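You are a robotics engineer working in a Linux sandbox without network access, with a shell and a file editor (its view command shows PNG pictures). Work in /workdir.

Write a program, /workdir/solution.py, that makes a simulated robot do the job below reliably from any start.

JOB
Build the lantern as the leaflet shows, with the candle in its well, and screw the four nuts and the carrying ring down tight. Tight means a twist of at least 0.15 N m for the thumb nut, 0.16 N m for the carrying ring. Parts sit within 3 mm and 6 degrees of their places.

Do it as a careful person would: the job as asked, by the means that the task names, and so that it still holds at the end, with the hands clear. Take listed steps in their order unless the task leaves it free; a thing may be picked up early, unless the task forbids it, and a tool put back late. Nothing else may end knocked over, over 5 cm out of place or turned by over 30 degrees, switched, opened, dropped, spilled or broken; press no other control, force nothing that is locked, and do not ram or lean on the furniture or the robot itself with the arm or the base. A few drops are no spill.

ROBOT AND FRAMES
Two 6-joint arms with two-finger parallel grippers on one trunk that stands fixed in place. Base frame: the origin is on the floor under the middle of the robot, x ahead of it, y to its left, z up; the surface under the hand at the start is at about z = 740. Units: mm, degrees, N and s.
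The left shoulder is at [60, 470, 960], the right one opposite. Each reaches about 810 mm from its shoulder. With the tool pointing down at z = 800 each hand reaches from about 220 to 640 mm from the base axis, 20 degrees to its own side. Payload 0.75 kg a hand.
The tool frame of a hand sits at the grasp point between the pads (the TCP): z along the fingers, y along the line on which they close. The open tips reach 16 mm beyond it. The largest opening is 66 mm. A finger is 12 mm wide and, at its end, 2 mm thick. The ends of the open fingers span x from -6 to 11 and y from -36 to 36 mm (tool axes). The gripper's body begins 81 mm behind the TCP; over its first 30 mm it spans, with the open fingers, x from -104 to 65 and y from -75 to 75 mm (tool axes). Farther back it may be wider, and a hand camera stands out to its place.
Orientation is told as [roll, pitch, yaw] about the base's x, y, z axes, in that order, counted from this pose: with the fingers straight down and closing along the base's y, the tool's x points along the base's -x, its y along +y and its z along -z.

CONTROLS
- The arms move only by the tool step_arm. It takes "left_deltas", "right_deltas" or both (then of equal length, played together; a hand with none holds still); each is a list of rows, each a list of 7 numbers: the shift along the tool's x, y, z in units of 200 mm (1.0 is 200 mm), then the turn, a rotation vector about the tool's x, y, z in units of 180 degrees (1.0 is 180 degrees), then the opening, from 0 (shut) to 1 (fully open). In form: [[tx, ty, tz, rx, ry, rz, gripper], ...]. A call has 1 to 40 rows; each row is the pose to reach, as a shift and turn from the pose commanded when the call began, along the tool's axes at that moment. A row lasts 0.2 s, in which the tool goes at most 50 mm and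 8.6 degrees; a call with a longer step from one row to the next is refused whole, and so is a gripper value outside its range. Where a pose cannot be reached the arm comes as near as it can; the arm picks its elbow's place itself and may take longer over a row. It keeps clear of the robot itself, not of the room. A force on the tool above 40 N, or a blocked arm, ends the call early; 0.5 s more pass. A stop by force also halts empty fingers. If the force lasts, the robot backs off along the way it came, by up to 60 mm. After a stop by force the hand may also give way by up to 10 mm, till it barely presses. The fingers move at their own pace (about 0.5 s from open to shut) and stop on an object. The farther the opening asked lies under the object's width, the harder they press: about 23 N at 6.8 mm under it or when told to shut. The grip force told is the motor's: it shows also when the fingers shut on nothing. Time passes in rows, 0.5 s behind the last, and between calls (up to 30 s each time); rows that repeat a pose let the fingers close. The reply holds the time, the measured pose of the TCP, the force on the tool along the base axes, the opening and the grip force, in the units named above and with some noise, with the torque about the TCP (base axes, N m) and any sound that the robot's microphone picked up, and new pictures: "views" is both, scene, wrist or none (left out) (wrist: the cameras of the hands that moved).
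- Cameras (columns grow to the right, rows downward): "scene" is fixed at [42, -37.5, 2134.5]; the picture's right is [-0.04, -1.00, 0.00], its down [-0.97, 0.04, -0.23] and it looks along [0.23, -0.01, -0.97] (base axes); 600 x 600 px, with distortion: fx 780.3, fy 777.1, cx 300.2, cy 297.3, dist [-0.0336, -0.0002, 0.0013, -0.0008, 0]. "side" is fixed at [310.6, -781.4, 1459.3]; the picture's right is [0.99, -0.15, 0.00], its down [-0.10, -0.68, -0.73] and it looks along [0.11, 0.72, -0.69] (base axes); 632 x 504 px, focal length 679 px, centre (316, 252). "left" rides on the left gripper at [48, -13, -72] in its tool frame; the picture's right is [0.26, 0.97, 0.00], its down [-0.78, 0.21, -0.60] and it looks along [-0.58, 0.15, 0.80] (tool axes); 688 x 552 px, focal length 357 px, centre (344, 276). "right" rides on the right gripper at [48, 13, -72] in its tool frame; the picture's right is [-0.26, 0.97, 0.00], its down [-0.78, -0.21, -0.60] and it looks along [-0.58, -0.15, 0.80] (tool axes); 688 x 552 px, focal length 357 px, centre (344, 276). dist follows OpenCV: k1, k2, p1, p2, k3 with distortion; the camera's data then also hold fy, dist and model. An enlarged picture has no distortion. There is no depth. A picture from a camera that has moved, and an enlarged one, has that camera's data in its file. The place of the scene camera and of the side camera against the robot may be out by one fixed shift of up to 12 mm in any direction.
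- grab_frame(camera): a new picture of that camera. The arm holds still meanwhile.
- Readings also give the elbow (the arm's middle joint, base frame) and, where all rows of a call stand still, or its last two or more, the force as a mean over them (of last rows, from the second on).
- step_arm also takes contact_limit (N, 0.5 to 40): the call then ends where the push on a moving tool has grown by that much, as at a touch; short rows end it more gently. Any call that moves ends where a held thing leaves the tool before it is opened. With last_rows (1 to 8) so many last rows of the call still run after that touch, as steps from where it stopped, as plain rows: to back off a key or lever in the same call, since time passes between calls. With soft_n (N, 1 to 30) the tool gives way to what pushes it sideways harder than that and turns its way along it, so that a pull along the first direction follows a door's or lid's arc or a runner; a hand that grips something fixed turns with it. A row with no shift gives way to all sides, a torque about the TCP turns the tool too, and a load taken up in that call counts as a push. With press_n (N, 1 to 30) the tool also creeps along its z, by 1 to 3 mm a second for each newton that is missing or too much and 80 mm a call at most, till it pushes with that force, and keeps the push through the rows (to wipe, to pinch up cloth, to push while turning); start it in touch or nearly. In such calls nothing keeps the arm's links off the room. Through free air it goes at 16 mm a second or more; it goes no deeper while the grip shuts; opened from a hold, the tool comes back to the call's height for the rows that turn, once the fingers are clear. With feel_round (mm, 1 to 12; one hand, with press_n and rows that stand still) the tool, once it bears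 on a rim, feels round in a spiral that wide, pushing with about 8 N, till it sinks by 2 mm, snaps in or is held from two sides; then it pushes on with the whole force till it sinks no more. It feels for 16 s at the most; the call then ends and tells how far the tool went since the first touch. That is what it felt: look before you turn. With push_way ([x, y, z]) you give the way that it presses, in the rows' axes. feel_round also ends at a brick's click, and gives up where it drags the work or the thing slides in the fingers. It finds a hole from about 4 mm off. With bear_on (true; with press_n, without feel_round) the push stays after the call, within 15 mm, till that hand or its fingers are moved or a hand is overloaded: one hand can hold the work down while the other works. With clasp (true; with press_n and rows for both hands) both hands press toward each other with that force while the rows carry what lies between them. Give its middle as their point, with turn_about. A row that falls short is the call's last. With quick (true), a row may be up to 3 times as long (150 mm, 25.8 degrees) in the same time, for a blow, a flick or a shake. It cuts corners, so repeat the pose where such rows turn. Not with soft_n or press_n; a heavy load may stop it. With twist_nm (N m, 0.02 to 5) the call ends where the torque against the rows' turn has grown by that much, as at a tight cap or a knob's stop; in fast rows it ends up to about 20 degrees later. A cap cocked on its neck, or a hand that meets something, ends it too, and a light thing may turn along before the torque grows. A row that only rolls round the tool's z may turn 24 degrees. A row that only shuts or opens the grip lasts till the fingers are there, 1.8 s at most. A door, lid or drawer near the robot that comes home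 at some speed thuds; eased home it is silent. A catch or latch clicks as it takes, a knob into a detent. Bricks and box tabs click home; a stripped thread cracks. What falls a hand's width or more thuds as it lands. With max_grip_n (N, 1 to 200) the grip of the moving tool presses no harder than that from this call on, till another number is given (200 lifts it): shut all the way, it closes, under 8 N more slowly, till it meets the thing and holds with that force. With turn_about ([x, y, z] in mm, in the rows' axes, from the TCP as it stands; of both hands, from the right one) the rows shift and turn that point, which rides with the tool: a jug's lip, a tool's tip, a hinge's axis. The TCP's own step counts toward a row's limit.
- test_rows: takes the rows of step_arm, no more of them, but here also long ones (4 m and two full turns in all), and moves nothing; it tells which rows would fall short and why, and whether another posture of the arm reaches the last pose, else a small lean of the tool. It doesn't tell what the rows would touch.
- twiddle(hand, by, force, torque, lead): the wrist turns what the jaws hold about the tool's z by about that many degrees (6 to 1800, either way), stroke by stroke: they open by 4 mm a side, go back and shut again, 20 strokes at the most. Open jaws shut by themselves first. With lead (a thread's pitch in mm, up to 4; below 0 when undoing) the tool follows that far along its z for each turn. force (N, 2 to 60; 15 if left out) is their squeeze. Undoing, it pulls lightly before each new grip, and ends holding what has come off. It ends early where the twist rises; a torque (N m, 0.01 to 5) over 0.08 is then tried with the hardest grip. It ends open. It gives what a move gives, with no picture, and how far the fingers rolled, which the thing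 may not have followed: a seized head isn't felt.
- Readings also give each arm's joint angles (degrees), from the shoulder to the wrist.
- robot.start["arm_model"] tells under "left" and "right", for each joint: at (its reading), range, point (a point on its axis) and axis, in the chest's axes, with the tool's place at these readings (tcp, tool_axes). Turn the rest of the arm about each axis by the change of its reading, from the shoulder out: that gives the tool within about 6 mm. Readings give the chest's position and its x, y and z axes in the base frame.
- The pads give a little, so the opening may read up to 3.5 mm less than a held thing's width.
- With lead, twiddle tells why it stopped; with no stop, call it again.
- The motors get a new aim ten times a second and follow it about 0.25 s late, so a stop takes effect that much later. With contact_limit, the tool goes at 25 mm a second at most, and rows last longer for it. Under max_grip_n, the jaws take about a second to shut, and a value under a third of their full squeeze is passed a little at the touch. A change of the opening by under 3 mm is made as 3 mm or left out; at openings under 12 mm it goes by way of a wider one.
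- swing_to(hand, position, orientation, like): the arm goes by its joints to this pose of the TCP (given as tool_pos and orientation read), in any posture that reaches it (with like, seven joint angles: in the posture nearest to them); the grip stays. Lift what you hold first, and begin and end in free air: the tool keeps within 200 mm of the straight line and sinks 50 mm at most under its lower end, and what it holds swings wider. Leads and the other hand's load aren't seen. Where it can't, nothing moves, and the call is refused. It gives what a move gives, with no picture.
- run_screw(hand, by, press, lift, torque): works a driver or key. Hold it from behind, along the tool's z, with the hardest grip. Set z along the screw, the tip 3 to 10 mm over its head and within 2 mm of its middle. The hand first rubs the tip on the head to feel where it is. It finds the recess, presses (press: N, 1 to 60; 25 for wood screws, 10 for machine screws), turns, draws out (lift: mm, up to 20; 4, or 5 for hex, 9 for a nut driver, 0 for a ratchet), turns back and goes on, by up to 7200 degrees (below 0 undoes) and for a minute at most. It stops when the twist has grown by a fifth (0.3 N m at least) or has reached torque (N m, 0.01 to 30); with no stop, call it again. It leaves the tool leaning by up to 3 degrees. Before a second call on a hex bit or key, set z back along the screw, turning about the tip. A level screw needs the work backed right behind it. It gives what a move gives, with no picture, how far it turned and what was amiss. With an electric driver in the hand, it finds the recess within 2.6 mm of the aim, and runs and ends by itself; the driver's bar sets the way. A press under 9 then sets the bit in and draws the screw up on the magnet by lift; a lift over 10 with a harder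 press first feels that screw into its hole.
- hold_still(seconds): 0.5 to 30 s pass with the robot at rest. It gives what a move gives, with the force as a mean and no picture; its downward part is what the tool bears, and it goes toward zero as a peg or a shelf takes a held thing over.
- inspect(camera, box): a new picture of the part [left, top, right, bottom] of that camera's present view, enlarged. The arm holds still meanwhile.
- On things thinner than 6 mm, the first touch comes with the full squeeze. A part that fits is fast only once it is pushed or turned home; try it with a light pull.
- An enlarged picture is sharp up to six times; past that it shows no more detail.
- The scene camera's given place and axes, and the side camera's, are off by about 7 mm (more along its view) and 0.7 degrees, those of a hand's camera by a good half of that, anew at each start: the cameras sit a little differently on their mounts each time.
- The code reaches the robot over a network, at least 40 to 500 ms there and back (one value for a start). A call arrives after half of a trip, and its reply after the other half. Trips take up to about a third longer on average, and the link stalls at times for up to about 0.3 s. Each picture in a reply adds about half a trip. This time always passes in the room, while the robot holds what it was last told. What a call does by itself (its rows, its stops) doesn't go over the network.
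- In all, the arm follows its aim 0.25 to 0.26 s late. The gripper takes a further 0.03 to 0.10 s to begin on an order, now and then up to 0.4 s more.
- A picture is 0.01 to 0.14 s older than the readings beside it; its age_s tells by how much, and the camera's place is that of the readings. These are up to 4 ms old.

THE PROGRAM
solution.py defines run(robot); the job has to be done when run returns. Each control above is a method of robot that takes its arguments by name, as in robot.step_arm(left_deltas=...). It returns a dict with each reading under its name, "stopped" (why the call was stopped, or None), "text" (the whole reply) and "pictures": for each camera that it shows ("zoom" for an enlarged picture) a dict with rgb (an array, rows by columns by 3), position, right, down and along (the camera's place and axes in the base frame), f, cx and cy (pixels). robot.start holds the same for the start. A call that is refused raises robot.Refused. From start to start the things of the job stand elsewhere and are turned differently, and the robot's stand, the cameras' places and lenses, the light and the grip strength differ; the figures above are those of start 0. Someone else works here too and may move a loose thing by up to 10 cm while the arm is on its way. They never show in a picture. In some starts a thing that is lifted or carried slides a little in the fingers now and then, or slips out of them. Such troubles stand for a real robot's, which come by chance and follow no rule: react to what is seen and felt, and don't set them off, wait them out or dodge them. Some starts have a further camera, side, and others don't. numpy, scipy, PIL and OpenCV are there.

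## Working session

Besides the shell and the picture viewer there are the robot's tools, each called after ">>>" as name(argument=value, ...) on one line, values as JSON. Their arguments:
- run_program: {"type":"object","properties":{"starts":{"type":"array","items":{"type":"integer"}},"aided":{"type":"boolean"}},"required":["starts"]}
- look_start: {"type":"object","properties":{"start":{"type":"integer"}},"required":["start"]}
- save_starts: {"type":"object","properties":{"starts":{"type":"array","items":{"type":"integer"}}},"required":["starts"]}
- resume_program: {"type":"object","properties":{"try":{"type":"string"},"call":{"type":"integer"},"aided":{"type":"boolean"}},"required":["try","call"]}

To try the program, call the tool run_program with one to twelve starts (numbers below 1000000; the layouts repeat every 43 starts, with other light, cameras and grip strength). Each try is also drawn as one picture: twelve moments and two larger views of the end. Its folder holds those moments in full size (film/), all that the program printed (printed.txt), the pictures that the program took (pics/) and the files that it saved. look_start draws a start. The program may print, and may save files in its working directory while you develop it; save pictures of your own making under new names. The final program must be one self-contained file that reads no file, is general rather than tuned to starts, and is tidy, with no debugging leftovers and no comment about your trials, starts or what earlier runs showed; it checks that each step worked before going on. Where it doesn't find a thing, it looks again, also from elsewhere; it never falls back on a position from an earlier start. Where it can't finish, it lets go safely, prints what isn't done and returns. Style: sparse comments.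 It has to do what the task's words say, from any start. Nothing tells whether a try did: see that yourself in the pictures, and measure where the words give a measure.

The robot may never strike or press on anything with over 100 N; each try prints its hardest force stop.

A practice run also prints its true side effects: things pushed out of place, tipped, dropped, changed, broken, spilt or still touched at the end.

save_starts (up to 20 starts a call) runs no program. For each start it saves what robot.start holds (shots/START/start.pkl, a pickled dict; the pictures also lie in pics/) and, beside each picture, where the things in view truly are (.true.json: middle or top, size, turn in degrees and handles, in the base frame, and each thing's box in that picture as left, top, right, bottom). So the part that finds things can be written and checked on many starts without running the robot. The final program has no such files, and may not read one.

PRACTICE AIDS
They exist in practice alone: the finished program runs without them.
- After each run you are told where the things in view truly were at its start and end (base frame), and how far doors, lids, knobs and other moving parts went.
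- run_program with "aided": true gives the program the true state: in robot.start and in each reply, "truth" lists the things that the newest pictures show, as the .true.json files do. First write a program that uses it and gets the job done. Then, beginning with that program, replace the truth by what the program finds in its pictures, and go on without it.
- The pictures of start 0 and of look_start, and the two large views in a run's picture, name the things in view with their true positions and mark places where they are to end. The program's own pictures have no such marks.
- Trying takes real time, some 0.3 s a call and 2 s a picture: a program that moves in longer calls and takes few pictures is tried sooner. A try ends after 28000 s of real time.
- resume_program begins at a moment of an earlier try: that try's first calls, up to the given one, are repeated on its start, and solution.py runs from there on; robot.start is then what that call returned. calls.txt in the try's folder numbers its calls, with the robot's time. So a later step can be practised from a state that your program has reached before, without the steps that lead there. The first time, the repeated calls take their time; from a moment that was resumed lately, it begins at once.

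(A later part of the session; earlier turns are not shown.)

```bash
cd /workdir && cat dev/src/10_geom.py dev/src/20_shapes.py
```

```text
from functools import cache

import cv2
import numpy as np
from scipy.optimize import linear_sum_assignment
from scipy.spatial import ConvexHull
from scipy.spatial.transform import Rotation

X, Y, Z = np.eye(3)
SIDE = {"left": -1, "right": 1}
TOOL_DOWN = np.diag([-1.0, 1.0, -1.0])
CORNERS = [(1, 1), (-1, 1), (-1, -1), (1, -1)]
UPPER, FORE, HAND = float(np.hypot(60, 300)), 300.0, 199.75
MAX_GAP, TIP, TABLE = 66.0, 17.3, 740.0
PAD = np.array([2.0, 0, TIP - 2])
rng = np.random.default_rng(0)


class Trouble(Exception):
    """A step did not work out."""


# ---------------------------------------------------------------- geometry

def norm(v):
    return np.linalg.norm(v, axis=-1)


def unit(v):
    v = np.asarray(v, float)
    return v / (norm(v)[..., None] + 1e-12)


def rot(v):
    return cv2.Rodrigues(np.radians(np.asarray(v, float)))[0]


def rotvec(R):
    return np.degrees(Rotation.from_matrix(R[:3, :3]).as_rotvec())


def pose(p=(0, 0, 0), R=None):
    T = np.eye(4)
    T[:3, 3] = p
    if R is not None:
        T[:3, :3] = R
    return T


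def flat(x, y, z, yaw=0.0):
    return pose((x, y, z), rot((0, 0, yaw)))


def inv(T):
    return pose(-T[:3, :3].T @ T[:3, 3], T[:3, :3].T)


def apply(T, P):
    return np.asarray(P, float) @ T[:3, :3].T + T[:3, 3]


def shifted(T, d):
    return pose(d) @ T


def turned(T, turn, about):
    return pose(about) @ pose(R=rot(turn)) @ pose(-np.asarray(about)) @ T


def twist(x):
    return pose(x[:3], rot(x[3:]))


def untwist(T):
    return np.r_[T[:3, 3], rotvec(T)]


def yaw_of(T):
    return np.degrees(np.arctan2(T[1, 0] - T[0, 1], T[0, 0] + T[1, 1]))


def lean_of(T):
    return np.degrees(np.arccos(np.clip(T[..., 2, 2], -1, 1)))


def wrap(a, period=360):
    return (a + period / 2) % period - period / 2


def heading(deg):
    return np.array([np.cos(np.radians(deg)), np.sin(np.radians(deg)), 0.0])


def skew(v):
    return np.array([[0, -v[2], v[1]], [v[2], 0, -v[0]], [-v[1], v[0], 0]])


def adjoint(T):
    A = np.zeros((6, 6))
    A[:3, :3] = A[3:, 3:] = T[:3, :3]
    A[:3, 3:] = np.radians(skew(T[:3, 3]) @ T[:3, :3])
    return A


def shoulder(hand):
    return np.array([60.0, -470.0 * SIDE[hand], 960.0])


def chain(hand, q):
    """The tool's pose, and each joint's axis and a point on it."""
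    s, start = SIDE[hand], shoulder(hand)
    R1 = rot((0, 0, s * q[0]))
    R2 = R1 @ rot((0, q[1], 0))
    R3 = R2 @ rot((0, q[2], 0))
    R4 = R3 @ rot((0, 0, s * q[3]))
    R5 = R4 @ rot((0, q[4], 0))
    elbow = start + R2 @ (60, 0, 300)
    wrist = elbow + FORE * R3[:, 2]
    axes = np.array([s * Z, R1[:, 1], R1[:, 1], s * R3[:, 2], R4[:, 1], s * R5[:, 2]])
    points = np.array([start, start, elbow, wrist, wrist, wrist])
    return pose(wrist + HAND * R5[:, 2], R5 @ rot((0, 0, s * q[5]))), axes, points


def forward(hand, q):
    return chain(hand, q)[0]


def inverse(hand, T, near=None):
    """Joint angles for one pose or many, with the elbow up; near chooses between the two wrist postures."""
    s = SIDE[hand]
    w = T[..., :3, 3] - HAND * T[..., :3, 2] - shoulder(hand)
    turn = np.arctan2(w[..., 1], w[..., 0])
    bend = np.arccos(np.clip((norm(w) ** 2 - UPPER ** 2 - FORE ** 2) / (2 * UPPER * FORE), -1, 1))
    lift = np.arctan2(norm(w[..., :2]), w[..., 2]) - np.arctan2(FORE * np.sin(bend), UPPER + FORE * np.cos(bend))
    across = np.stack([-np.sin(turn), np.cos(turn), 0 * turn], -1)
    along = np.stack([np.cos(turn) * np.sin(lift + bend), np.sin(turn) * np.sin(lift + bend), np.cos(lift + bend)], -1)
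    M = np.stack([np.cross(across, along), across, along], -2) @ T[..., :3, :3]
    crook = np.arctan2(60, 300)
    q = np.degrees(np.stack([s * turn, lift - crook, bend + crook, s * np.arctan2(M[..., 1, 2], M[..., 0, 2]),
                             np.arccos(np.clip(M[..., 2, 2], -1, 1)), s * np.arctan2(M[..., 2, 1], -M[..., 2, 0])], -1))
    if near is not None:
        other = np.r_[q[:3], wrap(q[3] + 180), -q[4], wrap(q[5] + 180)]
        if abs(wrap(other - near)).sum() < abs(wrap(q - near)).sum():
            return other
    return q


# ---------------------------------------------------------------- shapes

def box(lo, hi):
    return np.array([(x, y, z) for x in (lo[0], hi[0]) for y in (lo[1], hi[1]) for z in (lo[2], hi[2])], float)


def prism(radius, z0, z1, at=(0, 0), top=None, sides=10):
    ring = np.array([heading(a) for a in np.arange(sides) * 360 / sides])
    return np.vstack([ring * radius + (*at, z0), ring * (top or radius) + (*at, z1)])


def square(half, at=(0, 0), depth=None):
    return [(at[0] + a * half, at[1] + b * (depth or half)) for a, b in ((-1, -1), (1, -1), (1, 1), (-1, 1))]


class Solid:
    """A convex hull."""

    def __init__(self, points):
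        self.points = np.asarray(points, float)
        planes = np.unique(ConvexHull(self.points).equations.round(6), axis=0)
        self.normals, self.offsets = planes[:, :3], -planes[:, 3]
        self.middle = (self.points.min(0) + self.points.max(0)) / 2
        self.radius = norm(self.points - self.middle).max()

    def hides(self, P, eye, grow=-0.15):
        ray = unit(eye - P)
        rate, room = ray @ self.normals.T, self.offsets + grow - P @ self.normals.T
        t = room / np.where(abs(rate) < 1e-9, 1e-9, rate)
        enter = np.maximum(np.where(rate <= -1e-9, t, -1e9).max(1), 0.8)
        return enter < np.minimum(np.where(rate > -1e-9, t, 1e9).min(1), norm(eye - P))

    def distance(self, P):
        return (P @ self.normals.T - self.offsets).max(-1)

    @cache
    def skin(self, step):
        """Points on the surface, about step apart."""
        found = [self.points]
        for corners in self.points[ConvexHull(self.points).simplices]:
            n = int(norm(corners - corners[[1, 2, 0]]).max() * 1.3 / step) + 1
            a, b = np.tril_indices(n + 1)
            found.append(np.stack([n - a, a - b, b], 1) @ corners / n)
        P = np.vstack(found)
        first = np.unique(np.round(P / step) @ (1, 1e3, 1e6), return_index=True)[1]
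        return P[np.union1d(first, range(len(self.points)))]


class Shape:
    """A part as its creases, the outlines of its round pieces, and convex solids."""

    def __init__(self):
        self.creases, self.rounds, self.solids = [], [], []
        self.groups, self.clear = 0, False

    def line(self, a, b, face, other=None, step=4.0):
        a, b = np.array(a, float), np.array(b, float)
        n = max(2, round(norm(b - a) / step))
        for t in (np.arange(n) + 0.5) / n:
            self.creases.append([*a + (b - a) * t, *unit(b - a), *face, *(face if other is None else other), self.groups])
        self.groups += 1

    def loop(self, corners, z, face=Z, outer=True, step=4.0):
        for a, b in zip(corners, corners[1:] + corners[:1]):
            out = unit((b[1] - a[1], a[0] - b[0], 0))
            self.line((*a, z), (*b, z), out if face is None else face, out if outer else None, step)

    def circle(self, at, radius, n, face=Z, outer=True):
        for k in range(n):
            out = heading(k * 360 / n)
            first = out if face is None else face
            self.creases.append([*at + radius * out, *np.cross(Z, out), *first, *(out if outer else first),
                                 self.groups + 4 * k // n])
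        self.groups += 4

    def cylinder(self, at, radius, z0, z1, n):
        self.rounds += [[*at, z, *Z, radius, self.groups] for z in np.linspace(z0, z1, n)]
        self.groups += 2

    def hoop(self, middle, radius, tube, n):
        outs = [np.array([h[0], 0, h[1]]) for h in map(heading, np.arange(n) * 360 / n)]
        for k, out in enumerate(outs):
            self.rounds.append([*middle + radius * out, *np.cross(Y, out), tube, self.groups + 2 * (4 * k // n)])
        self.groups += 8
        for a, b in zip(outs[::4], outs[4::4] + outs[:1]):
            self.solid([middle + c * (radius + r) + y * Y for c in (a, b) for r in (-2, 2) for y in (-2, 2)])

    def block(self, lo, hi, step=4.0, foot=True):
        corners = [(lo[0], lo[1]), (hi[0], lo[1]), (hi[0], hi[1]), (lo[0], hi[1])]
        self.loop(corners, hi[2], step=step)
        if foot:
            self.loop(corners, lo[2], face=-Z, step=2 * step)
        self.solid(box(lo, hi))

    def solid(self, points):
        self.solids.append(Solid(points))

    def done(self):
        self.creases = np.array(self.creases).reshape(-1, 13)
        self.rounds = np.array(self.rounds).reshape(-1, 8)
        self.points = np.vstack([s.points for s in self.solids])
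        self.middle = (self.points.min(0) + self.points.max(0)) / 2
        self.skin, self.hull = (np.vstack([s.skin(step) for s in self.solids]) for step in (3, 16))
        return self

    def outline(self, eye):
        """Edge points, their directions and their edge numbers, as seen from eye."""
        c = self.creases
        ray = unit(eye - c[:, :3])
        c = c[np.maximum((ray * c[:, 6:9]).sum(1), (ray * c[:, 9:12]).sum(1)) > (0.0 if self.clear else 0.08)]
        P, G, group = [c[:, :3]], [c[:, 3:6]], [c[:, 12]]
        r = self.rounds
        ray = eye - r[:, :3]
        ray -= (ray * r[:, 3:6]).sum(1, keepdims=True) * r[:, 3:6]
        cos = r[:, 6:7] / (norm(ray)[:, None] + 1e-9)
        ok = cos[:, 0] < 0.8
        r, ray, cos = r[ok], unit(ray[ok]), cos[ok]
        for k, side in enumerate((1, -1)):
            P.append(r[:, :3] + r[:, 6:7] * (cos * ray + side * np.sqrt(1 - cos ** 2) * np.cross(r[:, 3:6], ray)))
            G.append(r[:, 3:6])
            group.append(r[:, 7] + k)
        P, G, group = np.vstack(P), np.vstack(G), np.concatenate(group).astype(int)
        ok = norm(np.cross(unit(eye - P), G)) > (0.04 if self.clear else 0.12)
        return P[ok], G[ok], group[ok]


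def base_shape():
    s = Shape()
    s.block((-72, -72, 0), (72, 72, 24))
    s.circle(24 * Z, 23.4, 24, outer=False)
    for a, b in CORNERS:
        at = (50 * a, 50 * b)
        s.loop(square(11.7, at), 24, outer=False, step=5)
        s.cylinder(at, 2.75, 45, 140, 16)
        s.cylinder(at, 2.9, 149, 153, 3)
        s.solid(prism(2.7, 24, 157, at, sides=6))
    return s.done()


def post_shape():
    s = Shape()
    w, g, k = 10.87, 2.05, 6.2
    s.loop([(-w, -w), (w, -w), (w, -g), (k, -g), (k, g), (w, g), (w, w), (g, w), (g, k), (-g, k), (-g, w), (-w, w)],
           120, step=2.5)
    s.circle(120 * Z, 3.45, 12, outer=False)
    s.loop(square(w), 0, face=-Z, step=3)
    for a, b in CORNERS:
        s.line((a * w, b * w, 0), (a * w, b * w, 120), a * X, b * Y, step=6)
    for a in (-g, g):
        s.line((w, a, 0), (w, a, 120), X, step=10)
        s.line((a, w, 0), (a, w, 120), Y, step=10)
    s.solid(box((-w, -w, 0), (w, w, 120)))
    return s.done()


def board_shape():
    s = Shape()
    s.block((-59.8, -59.8, 0), (59.8, 59.8, 10))
    for a, b in CORNERS:
        s.solid(prism(2.5, 10, 36, (35 * a, 35 * b), sides=4))
    return s.done()


def rack_shape():
    s = Shape()
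    s.block((-99.8, -57.9, 0), (99.8, 57.9, 20))
    return s.done()


def roof_shape():
    s = Shape()
    s.block((-68, -68, 0), (68, 68, 8))
    for a, b in CORNERS:
        s.circle(np.array([50 * a, 50 * b, 8.0]), 3.85, 12, outer=False)
    s.block((-16.9, -16.9, 8), (16.9, 16.9, 43.9), step=3, foot=False)
    s.solid(np.vstack([box((-34, -34, 7), (34, 34, 8)), box((-16, -16, 8), (16, 16, 17))]))
    s.cylinder((0, 0), 3.05, 48, 65, 6)
    s.solid(prism(3, 44, 68, sides=6))
    return s.done()


def pane_shape():
    s = Shape()
    s.clear = True
    rim = [(43.5, 2), (43.5, 85), (43.5, 111.6), (41.5, 113.6), (20, 113.6)]
    rim = [(41.5, 0)] + rim + [(-x, z) for x, z in rim[::-1]] + [(-41.5, 0)]
    for face in (Y, -Y):
        def bar(x0, z0, x1, z1):
            s.line((x0, 1.55 * face[1], z0), (x1, 1.55 * face[1], z1), face, step=6)
        for up in (1, -1):
            bar(-31, 56.8 + up * 50.8, 31, 56.8 + up * 50.8)
            for a in (1, -1):
                bar(a * 2.45, 56.8, a * 37.4, 56.8 + up * 50.8)
                bar(0, 56.8 + up * 3.55, a * 32.5, 56.8 + up * 50.8)
        for (x0, z0), (x1, z1) in zip(rim, rim[1:] + rim[:1]):
            out = unit((z1 - z0, 0, x0 - x1))
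            s.line((x0, 1.5 * face[1], z0), (x1, 1.5 * face[1], z1), unit(30 * face + out), out, 3 if z0 + z1 > 180 else 5)
    for a in (1, -1):
        s.line((a * 43.5, -1.2, 111.6), (a * 43.5, 1.2, 111.6), unit((a, 0, 1)), step=0.4)
        s.line((a * 41.5, -1.2, 113.6), (a * 41.5, 1.2, 113.6), Z, step=0.6)
    s.solid(box((-43.5, -1.5, 0), (43.5, 1.5, 113.6)))
    return s.done()


def nut_shape():
    s = Shape()
    s.circle(13 * Z, 10.1, 24)
    s.circle(3 * Z, 10.2, 24, face=-Z)
    s.circle(13 * Z, 3.4, 16, outer=False)
    s.cylinder((0, 0), 10.3, 5, 11, 3)
    s.solid(np.vstack([prism(10.1, 3, 13), prism(7, 0, 3)]))
    return s.done()


def cowl_shape():
    s = Shape()
    s.circle(9 * Z, 27, 36)
    s.circle(0 * Z, 27, 36, face=-Z)
    s.circle(16 * Z, 3.75, 12, outer=False)
    s.solid(np.vstack([prism(26.8, 0, 9), prism(5, 9, 16)]))
    return s.done()


def candle_shape():
    s = Shape()
    s.circle(61.5 * Z, 21.8, 32)
    s.circle(62 * Z, 18, 24, outer=False)
    s.circle(0 * Z, 22, 32, face=-Z)
    s.cylinder((0, 0), 22, 6, 56, 10)
    s.solid(prism(21.6, 0, 61.8))
    s.solid(prism(3, 60, 76, sides=4))
    return s.done()


def ring_shape():
    s = Shape()
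    s.circle(10.8 * Z, 11.9, 28)
    s.circle(0 * Z, 11.9, 28, face=-Z)
    s.circle(0 * Z, 3.35, 8, face=-Z, outer=False)
    s.cylinder((0, 0), 11.9, 2, 9, 4)
    s.solid(np.vstack([prism(11.8, 0, 10.8), prism(3, 11, 13.5)]))
    s.hoop(28.7 * Z, 15, 2.9, 40)
    return s.done()


def leaflet_shape():
    s = Shape()
    up, face = np.array([151.5, 0, 262.4]), np.array([-0.866, 0, 0.5])
    corners = [214 * Y, -214 * Y, up - 214 * Y, up + 214 * Y]
    for a, b in zip(corners, corners[1:] + corners[:1]):
        s.line(a, b, face, step=12)
    s.solid([c - depth * face for c in corners for depth in (0, 3)])
    return s.done()


def fingertips_shape(gap):
    s = Shape()
    for side in (1, -1):
        for edge in (((9.6, 0.1, 17.3), (-2.3, -0.1, 17.0)), ((-2.3, -0.1, 17.0), (-17.0, 3.9, -25)),
                     ((7.4, 2.3, 17.3), (13.1, 13.4, -10))):
            s.line(*((np.array(edge) + gap / 2 * Y) * (1, side, 1)), unit((1, 0, -1)), step=2)
    s.solid(box((-1, -1, 0), (1, 1, 1)))
    s.clear = True
    return s.done()


def finger_solid(side):
    levels = ((TIP, -2.5, 9.8, 0, 2.3), (-38, -22, 24, 3, 24), (-52, -27, 27, 4, 26), (-81, -19, 19, 5, 26))
    return Solid([(x, side * y, z) for z, x0, x1, y0, y1 in levels for x in (x0, x1) for y in (y0, y1)])


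SHAPES = {"base": base_shape(), "post": post_shape(), "board": board_shape(), "rack": rack_shape(),
          "roof": roof_shape(), "pane": pane_shape(), "nut": nut_shape(), "cowl": cowl_shape(),
          "candle": candle_shape(), "ring": ring_shape(), "leaflet": leaflet_shape()}
FINGERS = {side: finger_solid(side) for side in (1, -1)}
PALM = [Solid(box((-20, -76, -106), (30, 76, -81))), Solid(box((-119, -22, -140), (25, 22, -94))),
        Solid(box((-32, -32, -225), (32, 32, -100)))]
LENS = Solid(box((20, -26, -96), (65, 26, -74)))
LIMB = Solid(box((-30, -30, -20), (30, 30, 320)))
PLATFORM = Solid(box((-400, -640, 700), (168, 640, 836)))
```

```bash
cd /workdir && cat dev/src/30_view.py; cat dev/h.py; cat dev/dry.py dev/dryall.sh dev/lg; nproc
```

```text
# ---------------------------------------------------------------- pictures

class View:
    LINEAR = ((np.arange(256) / 255.0) ** 2.2).astype(np.float32)

    def __init__(self, picture):
        self.rgb = np.ascontiguousarray(picture["rgb"])
        self.h, self.w = self.rgb.shape[:2]
        U, _, V = np.linalg.svd(np.array([picture["right"], picture["down"], picture["along"]]).T)
        self.told = pose(picture["position"], U @ V)
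        self.f = np.array([picture["f"], picture.get("fy", picture["f"])])
        self.c = np.array([picture["cx"], picture["cy"]]) - 0.5
        self.dist = picture.get("dist")
        self.linear = cv2.GaussianBlur(self.LINEAR[self.rgb], (0, 0), 0.7)
        self.soft = cv2.GaussianBlur(self.rgb.astype(np.float32), (0, 0), 0.9)
        self.fields = {}

    def pixels(self, P):
        x = P[..., :2] / np.maximum(P[..., 2:], 1e-3)
        if self.dist is not None:
            k1, k2, p1, p2, k3 = self.dist
            a, b = x[..., 0], x[..., 1]
            r = np.minimum(a * a + b * b, 2)
            x = np.stack([a * k + 2 * p1 * a * b + p2 * (r + 2 * a * a),
                          b * k + p1 * (r + 2 * b * b) + 2 * p2 * a * b], -1)
        return x * self.f + self.c

    def inside(self, uv, border=3):
        return ((uv > border) & (uv < (self.w - 1 - border, self.h - 1 - border))).all(-1)

    def lookup(self, image, uv):
        uv = np.asarray(uv)
        u = np.clip(np.rint(uv[..., 0]), 0, self.w - 1).astype(np.intp)
        v = np.clip(np.rint(uv[..., 1]), 0, self.h - 1).astype(np.intp)
        return image[v, u]

    def edge_field(self, blur):
        """Edge directions as doubled-angle vectors, so that clutter cancels when they are blurred."""
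        if not self.fields:
            gx, gy = (cv2.Sobel(self.soft, cv2.CV_32F, a, 1 - a, scale=1 / 8) for a in (1, 0))
            xx, xy, yy = (gx * gx).mean(2), (gx * gy).mean(2), (gy * gy).mean(2)
            self.grain = max(0.35, float(np.sqrt(np.percentile(xx + yy, 40))))
            scale = xx + yy + (3.5 * self.grain + 0.01 * self.soft.mean(2)) ** 2
            self.fields[0] = np.dstack([(xx - yy) / scale, 2 * xy / scale])
        if blur not in self.fields:
            self.fields[blur] = cv2.GaussianBlur(self.fields[0], (0, 0), blur) * max(1.0, 0.6 * blur)
        return self.fields[blur]

    def edges_across(self, uv, normal, reach=5):
        """Offsets and strengths of the edges that cross each normal."""
        self.edge_field(0)
        steps = np.arange(-reach - 1, reach + 1.01, 0.5)
        along = normal[:, ::-1] * (-1, 1)
        strips = []
        for a in (-1.5, 0, 1.5):
            at = ((uv + a * along)[:, None] + steps[None, :, None] * normal[:, None]).astype(np.float32)
            strips.append(cv2.remap(self.linear, at[..., 0], at[..., 1], cv2.INTER_CUBIC,
                                    borderMode=cv2.BORDER_REPLICATE))
        strip = np.maximum(np.mean(strips, 0), 0)
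        slope = norm(strip[:, 3:-1] - strip[:, 1:-3])
        level = 255 * strip ** (1 / 2.2)
        strength = norm(level[:, 3:-1] - level[:, 1:-3])[:, 1:-1] / np.sqrt(3) / self.grain
        a, b, c = slope[:, :-2], slope[:, 1:-1], slope[:, 2:]
        peak = (b >= a) & (b > c) & (strength > 1.8)
        sideways = np.abs(255 * np.maximum(strips[0], 0) ** (1 / 2.2) - 255 * np.maximum(strips[2], 0) ** (1 / 2.2))
        peak &= sideways[:, 3:-3].mean(2) / 3 / self.grain < 0.5 * strength + 0.3
        offset = steps[3:-3] + 0.25 * (a - c) / np.minimum(a - 2 * b + c, -1e-9) * peak
        return offset, np.where(peak, strength / (strength + 4), 0)


class Fit:
    """A shape's pose in a picture, as a twist away from where it was expected."""

    def __init__(self, x, info=None, hit=(), uv=(), surprise=0.0):
        self.x, self.info, self.hit, self.uv, self.surprise = x, info, hit, uv, surprise
        self.hits, self.count = int(np.sum(hit)), len(hit)
        self.share = self.hits / max(self.count, 1)
        self.merit = self.hits - 0.5 * self.count

    def passes(self, least):
        return self.hits >= 12 and self.share >= least and self.surprise < (80 if self.hits > 10 + 0.7 * self.count else 30)


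def project_edges(view, T, P, G):
    """Pixels, normals and their change with a twist of the shape, for its edge points P along G."""
    Pc = apply(T, P)
    uv = view.pixels(Pc)
    x, y, z = Pc.T
    D = np.zeros((len(P), 2, 3))
    D[:, 0, 0], D[:, 1, 1] = view.f[0] / z, view.f[1] / z
    D[:, 0, 2], D[:, 1, 2] = -view.f[0] * x / z ** 2, -view.f[1] * y / z ** 2
    D = D @ T[:3, :3]
    normal = unit(np.einsum("nij,nj->ni", D, G))[:, ::-1] * (1, -1)
    return uv, normal, np.concatenate([D, np.radians(np.cross(P[:, None], D))], 2)


def search(view, T, P, G, cov, tries):
    """Twists, drawn from the prior and annealed, that lay the edge points on edges of the picture."""
    keep = rng.permutation(len(P))[:160]
    uv, normal, J = project_edges(view, T, P[keep], G[keep])
    spread = np.sqrt(np.einsum("nij,jk,nik->", J, cov, J) / len(uv))
    if spread < 1.2:
        return [np.zeros(6)]
    wanted = np.stack([normal[:, 0] ** 2 - normal[:, 1] ** 2, 2 * normal[:, 0] * normal[:, 1]], 1).astype(np.float32)
    prior = np.linalg.inv(cov)
    motion = np.einsum("nij,nik->jk", J, J) / len(uv)
    J = J.reshape(-1, 6).T
    xs = 1.2 * rng.standard_normal((int(tries * np.clip(spread / 8, 0.3, 3)), 6)) @ np.linalg.cholesky(cov).T
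    xs[0] = 0
    for blur in [b for b in (8, 5, 3, 3, 2, 2) if b < spread / 3] + [1.5, 1, 1]:
        at = uv + (xs @ J).reshape(len(xs), -1, 2)
        score = (view.lookup(view.edge_field(blur), at) * wanted).sum(2) * view.inside(at, 0)
        score = score.mean(1) - 0.004 * np.einsum("ni,ij,nj->n", xs, prior, xs)
        order = xs[np.argsort(-score)[:400]]
        best, free = [], np.ones(len(order), bool)
        while free.any() and len(best) < 24:
            best.append(order[free.argmax()])
            d = order - best[-1]
            free &= np.einsum("ni,ij,nj->n", d, motion, d) > (0.8 * blur) ** 2
        step = np.linalg.cholesky(np.linalg.inv(4 * motion / blur ** 2 + 3 * prior))
        counts = np.ceil(tries / 10 / (1 + np.arange(len(best)))).astype(int) + 10
        xs = np.repeat(best, counts, 0)
        xs = np.vstack([best, xs + rng.standard_normal(xs.shape) @ step.T])
    return best[:3] + [np.zeros(6)]


def refine(view, T, edges, cov, x):
    prior = np.linalg.inv(cov)
    for round_, widths in enumerate([(2.5, 2, 1.5)] + 3 * [(1.5, 1, 1)]):
        at = T @ twist(x)
        P, G, group = edges(at)
        if len(P) < 8:
            return Fit(x)
        uv, normal, J = project_edges(view, at, P, G)
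        J = np.einsum("ni,nij->nj", normal, J)
        offset, strength = view.edges_across(uv, normal)
        rows, dx = np.arange(len(P)), np.zeros(6)
        for width in widths:
            miss = offset - (J @ dx)[:, None]
            k = (strength * np.exp(-0.5 * (miss / width) ** 2)).argmax(1)
            weight = strength[rows, k] / (1 + (miss[rows, k] / (0.6 * width)) ** 2) ** 2
            # the points of one edge share much of their error
            weight /= 0.3 ** 2 + 0.2 ** 2 * np.bincount(group, weight)[group]
            info = J.T @ (weight[:, None] * J)
            dx = np.linalg.solve(info + prior, J.T @ (weight * offset[rows, k]) - prior @ x)
        x = untwist(twist(x) @ twist(dx))
        if round_ and np.std(J @ dx) < 0.3:
            break
    hit = (strength[rows, k] > 0.35) & (abs(offset[rows, k] - J @ dx) < 0.9)
    return Fit(x, info, hit, uv, float(x @ prior @ x))


def match(view, T, edges, cov, spread, tries=2500):
    """The best fit of a shape expected at T in the camera's frame; edges(T) gives its visible edge points."""
    P, G, _ = edges(T)
    if len(P) < 8:
        return Fit(np.zeros(6))
    fits = [refine(view, T, edges, cov, x) for x in search(view, T, P, G, spread, tries)]
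    return max(fits, key=lambda f: f.hits - 0.3 * f.count - 0.3 * f.surprise)
# dev harness
import os
for k in('OMP_NUM_THREADS','OPENBLAS_NUM_THREADS','MKL_NUM_THREADS'): os.environ[k]='1'
import sys,pickle,json,time; sys.path.insert(0,'/workdir/dev')
from sol import *
import sol
cv2.setNumThreads(1)
np.set_printoptions(precision=2,suppress=True,linewidth=170)
KIND={'lantern base':'base','grooved corner post':'post','lantern pane':'pane','flameless pillar candle':'candle','lantern roof':'roof','copper cowl':'cowl','thumb nut':'nut'}
def true_poses(truth):
    out=[]
    for t in truth:
        k=KIND.get(t['name'])
        if k: out.append((k,flat(*t['centre'][:2],t['foot_top_z'][0],t['yaw']),t))
    return out
def saved(s):
    st=pickle.load(open(f'/workdir/shots/{s}/start.pkl','rb')); truth={}
    for c in st['pictures']:
        for t in json.load(open(f'/workdir/shots/{s}/pics/000_{c}.true.json'))['things']: truth[t['name'],tuple(t['centre'])]=t
    tp=true_poses(truth.values()); c=np.mean([T[:3,3] for k,T,_ in tp if k=='pane'],0)
    return st,tp+[('rack',flat(c[0],c[1],740),0),('board',flat(c[0]+40,c[1]-365,740),0)]
def draw(im,view,cam,b,col=(0,255,0)):
    P=b.shape.outline(apply(inv(b.T),cam.p))[0]; P=apply(inv(cam.T)@b.T,P)
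    for u in view.pixels(P[P[:,2]>10]):
        if abs(u).max()<3000: cv2.circle(im,(int(u[0]*8),int(u[1]*8)),5,col,-1,cv2.LINE_AA,3)
def down(p,yaw=0,tilt=0,toward=0):
    return pose(p,rot(tilt*np.cross(-Z,heading(toward)))@rot((0,0,yaw))@TOOL_DOWN)
def aim_camera(arm,target,dist,toward,slope,v=-0.35):
    """tool pose whose camera sees target at picture height v, from the given direction"""
    ray=heading(toward)*np.cos(np.radians(slope))-Z*np.sin(np.radians(slope))
    best=None
    for roll in range(0,360,15):
        a=arm.camera.local[:3,:3]@unit([0,v,1]); k=np.cross(a,ray); R=rot(ray*roll)@rot(unit(k)*np.degrees(np.arccos(a@ray)))
        T=pose(target-ray*dist-R@arm.camera.local[:3,3],R); q=arm.solve(T)
        if (q<LOWEST).any() or (q>HIGHEST).any(): continue
        c=T[2,2]*100+abs(q[5])*.1
        if best is None or c<best[0]: best=c,T
N=[0]
def overlay(view,fits,name=None,scale=1):
    im=view.rgb[...,::-1].copy(); im=(255*(im/255.)**.75).astype(np.uint8)
    if scale!=1: im=cv2.resize(im,None,fx=scale,fy=scale,interpolation=cv2.INTER_CUBIC)
    for f in fits:
        for (u,v),h in zip(f.uv,f.hit): cv2.circle(im,(int(((u+.5)*scale-.5)*8),int(((v+.5)*scale-.5)*8)),6,((0,255,0) if f.good else (255,200,0)) if h else (0,0,255),-1,cv2.LINE_AA,3)
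    cv2.imwrite(name or f'o{N[0]:03d}.png',im); N[0]+=1
def keep(world,arm,v,tag):
    pickle.dump(dict(rgb=v.rgb,f=v.f,c=v.c,cam=arm.camera.T,tool=arm.T,gap=arm.gap,hand=arm.hand,tag=tag,bodies=[(b.kind,b.T) for b in world.bodies]),open(f'k{N[0]:03d}.pkl','wb')); cv2.imwrite(f'k{N[0]:03d}.png',v.rgb[...,::-1]); N[0]+=1
USUAL=('time_s','left_','right_','chest','left joints','right joints')
class Logged:
    h='right'
    def __init__(s,robot):
        s.r=robot; s.start=robot.start; s.Refused=robot.Refused; s.f=open('log.txt','w'); s.n=0; s.t0=time.time()
    def note(s,*a): print(*a,file=s.f,flush=True)
    def __getattr__(s,name):
        def call(**k):
            s.n+=1
            h=s.h='left' if 'left_deltas' in k or k.get('hand')=='left' else 'right' if 'right_deltas' in k else s.h
            rows=k.get(h+'_deltas'); o={a:b for a,b in k.items() if 'deltas' not in a}
            head=f"#{s.n} [{time.time()-s.t0:.0f}] {name.replace('step_arm',h[0].upper())} {o or ''}"
            if rows: head+=f" {len(rows)}r {np.round(np.array(rows[-1])*[200,200,200,180,180,180,66],1).tolist()}"
            try: r=getattr(s.r,name)(**k)
            except Exception as e: s.note(head,'REFUSED',e); raise
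            if h+'_tool_pos' in r:
                head+=f" -> t{r['time_s']} {r[h+'_tool_pos']} {r[h+'_orientation']} F{r.get(h+'_mean force',r[h+'_contact_force'])} M{r[h+'_moment']} gap {r[h+'_finger_gap']} g{r[h+'_grip_force']}"
                ex=[l for l in r['text'].split('\n') if not l.startswith(USUAL)]
                if ex: head+='\n      ! '+' | '.join(ex)
            if name not in('grab_frame','inspect'): s.note(head)
            return r
        return call
def spy(robot,p,w=40,cam='side',name=None):
    c=robot.start['pictures'][cam]; v=View(c); u=v.pixels(apply(inv(v.told),p)); u=np.clip(u,w+1,(v.w-w-1,v.h-w-1))
    r=robot.inspect(camera=cam,box=[int(u[0]-w),int(u[1]-w),int(u[0]+w),int(u[1]+w)])
    cv2.imwrite(name or f'o{N[0]:03d}.png',(255*(r['pictures']['zoom']['rgb'][...,::-1]/255.)**.75).astype(np.uint8)); N[0]+=1
    return r
def go(a,T,z=1030):
    up=lambda T:a.solve(pose([*T[:2,3],max(T[2,3],z)],T[:3,:3]))
    path=a.curve([up(a.T),up(T),a.solve(T)]); return a.play(path+path[-1:])
def err(a,b,target): return untwist(inv(target)@b.T)
def rows(l,g): return [[*map(float,np.array(x,float)/(200,200,200,180,180,180)),g/66] for x in l]
def spy0(robot,p,w=40,cam='side',st=0):
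    c=pickle.load(open(f'/workdir/shots/{st}/start.pkl','rb'))['pictures'][cam]; v=View(c); u=v.pixels(apply(inv(v.told),p)); u=np.clip(u,w+1,(v.w-w-1,v.h-w-1))
    r=robot.inspect(camera=cam,box=[int(u[0]-w),int(u[1]-w),int(u[0]+w),int(u[1]+w)])
    cv2.imwrite(f'o{N[0]:03d}.png',(255*(r['pictures']['zoom']['rgb'][...,::-1]/255.)**.75).astype(np.uint8)); N[0]+=1
    return r
# kinematic dry run of the planning on the saved layouts
import sys; sys.path.insert(0,'/workdir/dev')
from h import *
class Fake:
    def __init__(s,st): s.start=st
def setup(n):
    st,tp=saved(n); job=Job(Fake(st)); w=job.world; r=np.random.default_rng(n)
    for k in('base','rack','board','roof','candle','cowl'):
        w.one(k).rest([T for kk,T,_ in tp if kk==k][0])
    for p,yaw in zip(w.parts['post'],(90,0,0,-90)): pass
    for p in w.parts['post']:
        T=min([T for k,T,_ in tp if k=='post'],key=lambda T:norm(T[:3,3]-p.p)); p.local=inv(w.one('board').T)@T
    dx,dy=w.one('rack').p[:2]-(455,150); job.front=195+dx
    w.one('leaflet').rest(flat(640+dx,dy+50,TABLE))
    nuts=[T for k,T,_ in tp if k=='nut']
    def free():
        while 1:
            p=np.array([r.uniform(225,340)+dx,r.uniform(-380,300)+dy,TABLE])
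            if Relief(w).height(p,34)<TABLE+1: return p
    for b,T in zip(w.parts['nut'],nuts): b.rest(T)
    for b in w.parts['nut'][len(nuts):]: b.rest(flat(*free()))
    w.one('ring').rest(flat(*free(),r.uniform(0,360))@ways_to_rest('ring')[0][0])
    for a in job.arms: a.arrive(forward(a.hand,PARKED),PARKED)
    job.map_table()
    return job
def d(move,T): return f"{move.arm.hand[0]}{move.cost:.0f}/{180-lean_of(T@move.taken):.0f}"
def dry(n):
    job=setup(n); o=[f'{n}:']; t=time.time()
    job.search=lambda *a,**k:None
    job.reach_for=lambda move,body:o.append(f'f-{body.kind}')
    job.close_on=job.lift=lambda *a:None
    job.set_down=lambda arm,body,T: body.rest(T)
    job.insert=lambda arm,body,slot,T: body.put(inv(slot.parent.T)@T,slot.parent,np.ones(6))
    def mb():
        c,way,holds=plan_carry(job.arms,job.base,job.site,Relief(job.world,[job.base]))
        o.append(f'B{job.site[0,3]:.0f},{job.site[1,3]:.0f},{yaw_of(job.site):.0f} c{c:.0f}'); job.base.rest(way[-1])
    job.move_base=mb
    try:
        job.make_room()
        for kind,seats in job.seats.items():
            k=0
            while any(s.body is None for s in seats):
                k+=1; assert k<9
                body,seat,move=job.choose(kind)
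                if move is None: job.ferry(body); continue
                if move.cost>13 and job.ferry(body,move.cost-5): continue
                if move.cost>(17 if kind=='ring' else 7): o.append(kind+':'+d(move,body.T))
                if kind in('pane','ring'):
                    arm=move.arm; other=[a for a in job.arms if a is not arm][0]
                    q=arm.solve(shifted(move.target,(seat.T[2,3]+seat.entry+12-move.target[2,3])*Z)@move.held); arm.arrive(forward(arm.hand,q),q)
                    got=[]; other.play=lambda path:got.append(path[-1]); t1=time.time()
                    job.stand_by(arm,apply(seat.T,(seat.entry+10)*Z),seat.T[:3,1] if kind=='pane' else None)
                    if got:
                        C=other.pose_at(got[0])@other.camera.local; v=apply(seat.T,(seat.entry+10)*Z)-C[:3,3]
                        o.append(f'w{norm(v):.0f}/{abs(unit(v)@seat.T[:3,1]):.1f}')
                    else: o.append('NOWIT-'+kind)
                    arm.arrive(forward(arm.hand,PARKED),PARKED)
                body.put(inv(seat.parent.T)@move.target,seat.parent,np.ones(6)); body.seat=seat
    except Exception as e: o.append(f'FAIL {e!r}')
    print(' '.join(o),f'{time.time()-t:.0f}s',flush=True)
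if __name__=='__main__':
    for n in map(int,sys.argv[1:]): dry(n)
export OMP_NUM_THREADS=1; cd /workdir; (python3 dev/dry.py $(seq 0 21) > /tmp/d1.txt 2>&1 &  python3 dev/dry.py $(seq 22 42) > /tmp/d2.txt 2>&1; wait); cat /tmp/d1.txt /tmp/d2.txt
#!/bin/bash
# lg RUN [from] [to] [-s]: log without step lines (or with, -s), between call numbers
awk -v a=${2:-0} -v b=${3:-99999} -v s=$4 '/^#[0-9]/{n=substr($1,2)+0; if(s&&n>=a&&n<=b){$2="";print}; next} n>=a&&n<=b{ sub(/^ +/,""); print (s?"":n" ") $0}' /workdir/runs/$1/log.txt | sed -E 's/, /,/g; s/\.0([],])/\1/g' | cut -c1-${W:-200}
2
```

```bash
cd /workdir && cat /tmp/ed.py; W=220 dev/lg 027_start6 340 520 | head -90
```

```text
def sub(f,a,b):
    p=f'/workdir/dev/src/{f}.py'; s=open(p).read(); assert s.count(a)==1,(f,a,s.count(a)); open(p,'w').write(s.replace(a,b))
def cut(f,a,b,new):
    p=f'/workdir/dev/src/{f}.py'; s=open(p).read(); i=s.index(a); j=s.index(b,i) if b else len(s); open(p,'w').write(s[:i]+new+s[j:])
344 LOOK r v345 base+:0.80/581 pane:0.94/143 | miss [-0.7,-0.6,-0.5,-0.6,-0.1,0.2] true [295,-41,821] z764.0 y-33 t0
344 LOOK l v346 base+:0.74/421 roof:0.99/108 pane:0.91/142 | miss [-0.9,-0.2,-0.4,-0.4,0.1,-0.4] true [295,-41,821] z764.0 y-33 t0
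344 CHECKPOINT 346 t613.8 pane
344 > install post
344 > search 
344 > ferry post
344 TROUBLE the post cannot be brought to its place
344 > recover
344 > free_hands
347 > install post
347 > search 
347 > ferry post
347 TROUBLE the post cannot be brought to its place
347 > recover
347 > free_hands
347 > install post
347 > search 
347 > ferry post
347 TROUBLE the post cannot be brought to its place
347 > recover
347 > free_hands
347 > install post
347 > search 
347 > ferry post
347 TROUBLE the post cannot be brought to its place
347 > recover
347 > free_hands
347 > install post
347 > search 
347 > ferry post
347 TROUBLE the post cannot be brought to its place
347 > recover
347 > free_hands
347 > install post
347 > search 
347 > ferry post
347 TROUBLE the post cannot be brought to its place
347 > recover
347 > free_hands
347 > install post
347 > search 
347 > ferry post
347 TROUBLE the post cannot be brought to its place
347 > recover
347 > free_hands
347 > install post
347 > search 
347 > ferry post
347 TROUBLE the post cannot be brought to its place
347 > recover
347 > free_hands
347 > install post
347 > search 
347 > ferry post
347 TROUBLE the post cannot be brought to its place
347 > recover
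347 > free_hands
347 > install post
347 > search 
347 > ferry post
347 TROUBLE the post cannot be brought to its place
347 > recover
347 > free_hands
347 > install post
347 > search 
347 > ferry post
347 TROUBLE the post cannot be brought to its place
347 > recover
347 > free_hands
347 > install post
347 > search 
347 > ferry post
347 TROUBLE the post cannot be brought to its place
347 > recover
347 > free_hands
347 > install post
347 > search 
347 > ferry post
347 TROUBLE the post cannot be brought to its place
347 > recover
347 > free_hands
347 > install post
347 > search 
347 > ferry post
347 TROUBLE the post cannot be brought to its place
347 > recover
347 > free_hands
347 > install post
347 > search 
347 > ferry post
```

```bash
cd /workdir && W=220 dev/lg 027_start19 355 560 | head -110
```

```text
359 LOOK l v360 base+:0.61/567 roof:0.83/150 pane:0.97/111 | miss [-0.8,-0.5,-0.9,0.3,0,-0.1] true [369,-136,821] z764.0 y69 t0
359 LOOK r v361 base+:0.66/319 pane:0.81/171 | miss [-0.8,-1.7,-0.7,-0.3,-0,-0.3] true [369,-136,821] z764.0 y69 t0
359 CHECKPOINT 361 t612.4 pane
359 > install post
359 > search 
359 PLAN post right cost 1.4 tilt 12/12 camz -0.21 w22 spot [0,0,62] to [350,-186,759]
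363 LOOK r v364 base+:0.66/318 post:0.92/95 | miss [0.2,1,5.4,0.1,-0.6,4.2] true [352,-184,824] z764.0 y74 t1
367 LOOK r v368 base+:0.77/156 post:0.77/91 | miss [0.2,0.7,5.2,0.3,-0.6,4.1] true [352,-184,824] z764.0 y74 t1 B[323,-120,819] y69 t0
367 > lower right post post
369 LOOK r v370 base+:0.72/141 post:0.73/83 | miss [-0.7,0.6,3.3,0.5,0.2,0.9] true [352,-184,822] z762.0 y70 t1 B[323,-120,819] y69 t0
371 LOOK r v372 base+:0.75/143 post:0.79/81 | miss [-0.1,-0.3,0.4,-0.2,-0.3,0.3] true [353,-184,819] z759.0 y69 t0 B[323,-120,819] y69 t0
375 LOOK r v376 base+:0.68/297 post:0.98/83 | miss [-0.5,0.2,0.9,0.1,-0.1,-0.4] true [353,-184,819] z759.0 y70 t0
375 CHECKPOINT 376 t640.0 post
375 > install post
375 > search 
375 PLAN post right cost 0.7 tilt 0/0 camz 0.00 w22 spot [0,0,62] to [386,-92,759]
377 LOOK r v378 base+:0.88/216 post:0.87/123 | miss [0.7,-0.2,5.4,-0.1,0,-4.4] true [387,-90,824] z764.0 y155 t0
381 LOOK r v382 rack:0.45/22! base+:0.77/111 post:0.68/121 | miss [-0,0.2,5.4,-0.3,0.1,-5] true [387,-90,824] z764.0 y155 t0 B[323,-120,819] y69 t0
381 > lower right post post
383 LOOK r v384 rack:0.47/19! base+:0.79/105 post:0.73/112 | miss [-0.2,0.2,0.5,-0.7,0.2,1.4] true [387,-91,819] z759.0 y162 t0 B[323,-120,819] y69 t0
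387 LOOK r v388 base+:0.87/218 post:0.91/113 | miss [-0,0.6,0.5,-0,0.1,1.5] true [387,-91,819] z759.0 y161 t0
387 CHECKPOINT 388 t658.6 post
387 > install pane
387 > search 
387 PLAN pane right cost 8.0 tilt 31/31 camz 0.51 w3 spot [0,-0,102] to [304,-168,764]
389 LOOK r v390 base+:0.96/53 pane:0.76/211 | at [429,98.8,802.8] y90 true [430,100,803] z746.0 y-90 t0
395 > stand_by right  
396 LOOK l v397 roof:0.83/198 base+:0.87/549 pane:0.86/217 | miss [-1.7,-1.4,130.5,-0.6,-0,-0.5] true [308,-166,951] z894.0 y-20 t1 B[323,-120,819] y69 t0
396 LOOK r v398 base+:0.83/339 pane:0.81/117(s16) | miss [-1.3,-1,129.3,-0.7,-0.1,-0.5] true [308,-166,951] z894.0 y-20 t1 B[323,-120,819] y69 t0
396 > enter right pane pane
402 LOOK l v403 roof:0.70/194 base+:0.84/557 pane:0.91/209 | miss [-0.7,0.8,111.5,-0.2,0.1,0.1] true [306,-167,932] z875.0 y-20 t0 B[323,-120,819] y69 t0
402 LOOK r v404 base+:0.84/356 pane:0.78/116 | miss [-0.5,0.5,111.1,-0.2,0.1,0.3] true [306,-167,932] z875.0 y-20 t0 B[323,-120,819] y69 t0
405 LOOK l v406 roof:0.70/194 base+:0.84/562 pane:0.87/205 | miss [-1,1.7,106.8,0.3,0.2,-1.2] true [306,-168,927] z871.0 y-21 t0 B[323,-120,819] y69 t0
405 LOOK r v407 base+:0.83/363 pane:0.77/115 | miss [-0.7,1.7,106.9,0.4,0.3,-1.1] true [306,-168,927] z871.0 y-21 t0 B[323,-120,819] y69 t0
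405 > lower right pane pane
408 LOOK l v409 roof:0.69/126 base+:0.85/526 pane:0.90/113 | miss [0,1,7.8,0.6,-0.2,-0.8] true [306,-166,829] z772.0 y-20 t0 B[323,-120,819] y69 t0
408 LOOK r v410 base+:0.80/295 pane:0.76/90 | miss [-0.1,0.7,7.3,0.6,-0.2,-0.2] true [306,-166,829] z772.0 y-20 t0 B[323,-120,819] y69 t0
411 LOOK l v412 roof:0.68/105 base+:0.87/508 pane:0.92/87 | miss [-0.5,1.2,-0.6,0.4,0.1,-0.5] true [306,-167,821] z764.0 y-20 t0 B[323,-120,819] y69 t0
411 LOOK r v413 base+:0.71/272 pane:0.72/67 | miss [-0.3,1.1,-0.4,0.2,0.1,-0.4] true [306,-167,821] z764.0 y-20 t0 B[323,-120,819] y69 t0
416 LOOK l v417 base+:0.85/570 roof:0.69/190 pane:0.95/130 | miss [-0.7,1.8,-1.6,0.4,-0.1,-0.3] true [306,-166,821] z764.0 y-20 t0
416 LOOK r v418 base+:0.81/383 pane:0.66/150(s15) | miss [-0.8,1.9,-1.1,0.9,0.2,0.1] true [306,-166,821] z764.0 y-20 t0
416 CHECKPOINT 418 t708.5 pane
416 > install pane
416 > search 
416 PLAN pane left cost 5.7 tilt 22/22 camz 0.38 w3 spot [0,0,92] to [339,-74,764]
420 LOOK l v421 base+:1.00/21 pane:0.82/212 | at [479.2,97.9,802.8] y90 true [480,100,803] z746.0 y-90 t0
429 > stand_by left  
430 LOOK r v431 base+:0.74/440(s15) pane:0.84/105(s25) | miss [-2.4,1.1,120.6,0.1,0.6,0.6] true [342,-75,941] z884.0 y-20 t1 B[323,-120,819] y69 t0
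430 LOOK l v432 roof:1.00/28 base+:0.74/360 pane:0.80/140 | miss [-2.7,1.2,118.4,-0.2,0.5,0.2] true [342,-75,941] z883.0 y-20 t1 B[323,-120,819] y69 t0
430 > enter left pane pane
436 LOOK r v437 base+:0.81/440 pane:0.78/111 | miss [-0,-1.2,115,0.1,-0,0.4] true [341,-72,935] z878.0 y-20 t0 B[323,-120,819] y69 t0
436 LOOK l v438 roof:1.00/29 base+:0.77/368 pane:0.81/139 | miss [-0.4,-0.7,115.1,0.1,-0,0.4] true [341,-72,935] z878.0 y-20 t0 B[323,-120,819] y69 t0
439 LOOK r v440 base+:0.79/442 pane:0.81/111 | miss [1,-0.7,112.3,-0.3,-0.4,-0.8] true [340,-72,933] z876.0 y-21 t0 B[323,-120,819] y69 t0
439 LOOK l v441 roof:1.00/26 base+:0.78/372 pane:0.85/137 | miss [0.6,-0.1,112.4,-0.1,-0.3,-0.8] true [340,-72,933] z876.0 y-21 t0 B[323,-120,819] y69 t0
442 LOOK r v443 base+:0.74/442 pane:0.79/111 | miss [1.3,-1.1,105.5,0.3,-0.5,-0.6] true [340,-71,926] z869.0 y-21 t1 B[323,-120,819] y69 t0
442 LOOK l v444 roof:0.94/34 base+:0.76/375 pane:0.76/135 | miss [0.8,-0.8,105.8,0.4,-0.6,-0.4] true [340,-71,926] z869.0 y-21 t1 B[323,-120,819] y69 t0
442 > lower left pane pane
445 LOOK r v446 base+:0.68/444 pane:0.56/122 | miss [0.4,1.2,13.4,0.7,-0.1,0.5] true [340,-73,834] z777.0 y-20 t0 B[323,-120,819] y69 t0
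445 LOOK l v447 base+:0.66/360 pane:0.83/115 | miss [0.9,1.2,12.7,0.4,-0.2,0.4] true [340,-73,833] z776.0 y-20 t0 B[323,-120,819] y69 t0
448 LOOK r v449 base+:0.67/440 pane:0.72/88 | miss [0.8,-1.5,-0.4,-0.4,0.1,-0.3] true [340,-73,821] z764.0 y-21 t1 B[323,-120,819] y69 t0
448 LOOK l v450 base+:0.60/334 pane:0.89/95 | miss [0.1,-0.4,-0.5,-0.2,0.2,-0.2] true [340,-73,821] z764.0 y-21 t1 B[323,-120,819] y69 t0
453 LOOK r v454 base+:0.70/443 pane:0.77/124 | miss [1.1,-1.7,-1.5,-0.2,-0.2,-0.5] true [341,-73,821] z764.0 y-20 t0
453 LOOK l v455 base+:0.67/456 pane:0.83/138(s14) | miss [0.8,-0.6,-0.6,-0.4,-0.5,0] true [341,-73,821] z764.0 y-20 t0
453 CHECKPOINT 455 t778.1 pane
453 > install post
453 > search 
453 PLAN post right cost 0.7 tilt 0/0 camz -0.00 w22 spot [0,0,62] to [292,-57,759]
458 LOOK r v459 base+:0.82/452 post:0.99/86(s15) | miss [-0.3,-0.4,1.2,0.3,0.1,0.9] true [294,-56,819] z759.0 y-110 t0
458 CHECKPOINT 459 t794.2 post
458 > install pane
458 > search 
458 PLAN pane left cost 4.6 tilt 22/22 camz 0.37 w3 spot [0,0,92] to [275,-103,764]
461 LOOK l v462 pane:0.82/211 | at [529.2,98.2,802.9] y90 true [530,100,803] z746.0 y-90 t0
469 > stand_by left  
470 LOOK r v471 base+:0.70/517 pane:0.80/213 | miss [-1.3,-0.2,129.4,-1.3,-0.2,0] true [275,-104,950] z893.0 y-110 t2 B[323,-120,819] y69 t0
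470 LOOK l v472 base+:0.74/540(s16) pane:0.76/140 | miss [-1.2,-0.2,127.1,-1.2,-0.3,-0.1] true [275,-104,950] z893.0 y-110 t2 B[323,-120,819] y69 t0
470 > enter left pane pane
476 LOOK r v477 base+:0.66/513 pane:0.83/207 | miss [3.9,0.1,114.6,0.3,-1,0] true [278,-101,935] z878.0 y-110 t1 B[323,-120,819] y69 t0
476 LOOK l v478 base+:0.72/569 pane:0.81/136 | miss [3.8,-0.3,114.7,0.3,-0.9,-0] true [278,-101,935] z878.0 y-110 t1 B[323,-120,819] y69 t0
479 LOOK r v480 base+:0.69/513 pane:0.79/198 | miss [2.1,1.7,109.9,0.3,-1.1,-0.8] true [276,-102,931] z873.0 y-111 t1 B[323,-120,819] y69 t0
479 LOOK l v481 base+:0.67/557 pane:0.82/134 | miss [1.2,1.5,110.2,0.3,-1,-0.7] true [276,-102,931] z873.0 y-111 t1 B[323,-120,819] y69 t0
482 LOOK r v483 base+:0.61/509 pane:0.78/197 | miss [0.4,1.3,106.4,0.3,-0.3,-1] true [276,-103,927] z870.0 y-112 t0 B[323,-120,819] y69 t0
482 LOOK l v484 base+:0.65/564!(s54) pane:0.85/133 | miss [-0.3,1.2,106.3,0.3,-0.2,-0.9] true [276,-103,927] z870.0 y-112 t0 B[323,-120,819] y69 t0
482 > lower left pane pane
485 LOOK r v486 base+:0.57/474 pane:0.74/124 | miss [-0.8,0.9,12,0.5,-0.2,-0] true [276,-104,833] z776.0 y-111 t0 B[323,-120,819] y69 t0
485 LOOK l v487 base+:0.64/458 pane:0.80/109 | miss [-0.9,0.8,11.5,0.5,-0.1,-0.5] true [276,-104,833] z776.0 y-111 t0 B[323,-120,819] y69 t0
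488 LOOK r v489 base+:0.57/448 pane:0.72/83 | miss [-0.1,0.2,-0.1,-0.1,-0.1,0] true [277,-103,821] z764.0 y-110 t0 B[323,-120,819] y69 t0
488 LOOK l v490 base+:0.65/433 pane:0.79/95 | miss [-0.7,-0.1,0,-0.2,0,0.3] true [277,-103,821] z764.0 y-110 t0 B[323,-120,819] y69 t0
493 LOOK r v494 base+:0.61/513 pane:0.75/129 | miss [-0.1,0.6,-0.1,0.4,-0,0.5] true [277,-103,821] z764.0 y-110 t0
493 LOOK l v495 base+:0.65/514 board:0.00/13! pane:0.74/136 | miss [0.1,0.6,-0,0.4,-0.2,0.1] true [277,-103,821] z764.0 y-110 t0
493 CHECKPOINT 495 t858.5 pane
493 > install roof
493 > search 
493 PLAN roof right cost 0.1 tilt 0/0 camz 0.00 w34 spot [0,0,27] to [322,-121,879]
497 LOOK r v498 roof:0.99/144 | at [461.4,-416.9,773.9] y4 true [464,-415,774] z740.0 y-86 t0
503 LOOK r v504 base+:0.00/0! roof:0.87/110 | miss [0,-1.2,28.4,-0.7,-0.1,0.5] true [324,-120,941] z906.0 y-20 t1 B[323,-120,819] y70 t0
503 > peek right roof roof
505 LOOK r v506 base+:0.71/94
507 > enter right roof roof
509 LOOK r v510 base+:0.00/0! roof:0.91/108 | miss [-1.4,0.4,12.4,0.1,1,-0.3] true [324,-120,925] z890.0 y-20 t1 B[323,-120,819] y70 t0
511 LOOK r v512 base+:0.00/0! roof:0.90/106 | miss [-1.1,0.9,7,0.4,0.5,-1.2] true [323,-120,920] z885.0 y-21 t1 B[323,-120,819] y70 t0
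511 > lower right roof roof
513 LOOK r v514 base+:0.00/0! roof:0.93/105 | miss [0.4,0.4,-0.2,0,-0.1,-0.2] true [324,-119,913] z879.0 y-20 t0 B[323,-120,819] y70 t0
517 LOOK r v518 roof:0.92/132 | miss [0,0.8,0.1,-0.1,0,-0.3] true [324,-119,913] z879.0 y-20 t0
517 CHECKPOINT 518 t902.6 roof
517 > install cowl
517 > search 
517 PLAN cowl right cost 2.8 tilt 22/22 camz 0.37 w54 spot [0,0,5] to [322,-121,923]
519 LOOK r v520 cowl:1.00/48 | at [260.2,130,748] y-0 true [261,131,748] z740.0 y-179 t0
525 LOOK r v526 base+:0.94/18 roof:0.96/121 cowl:1.00/42 | miss [0.1,-3,38.8,0.8,0.4,0] true [323,-122,970] z961.0 y161 t1
```

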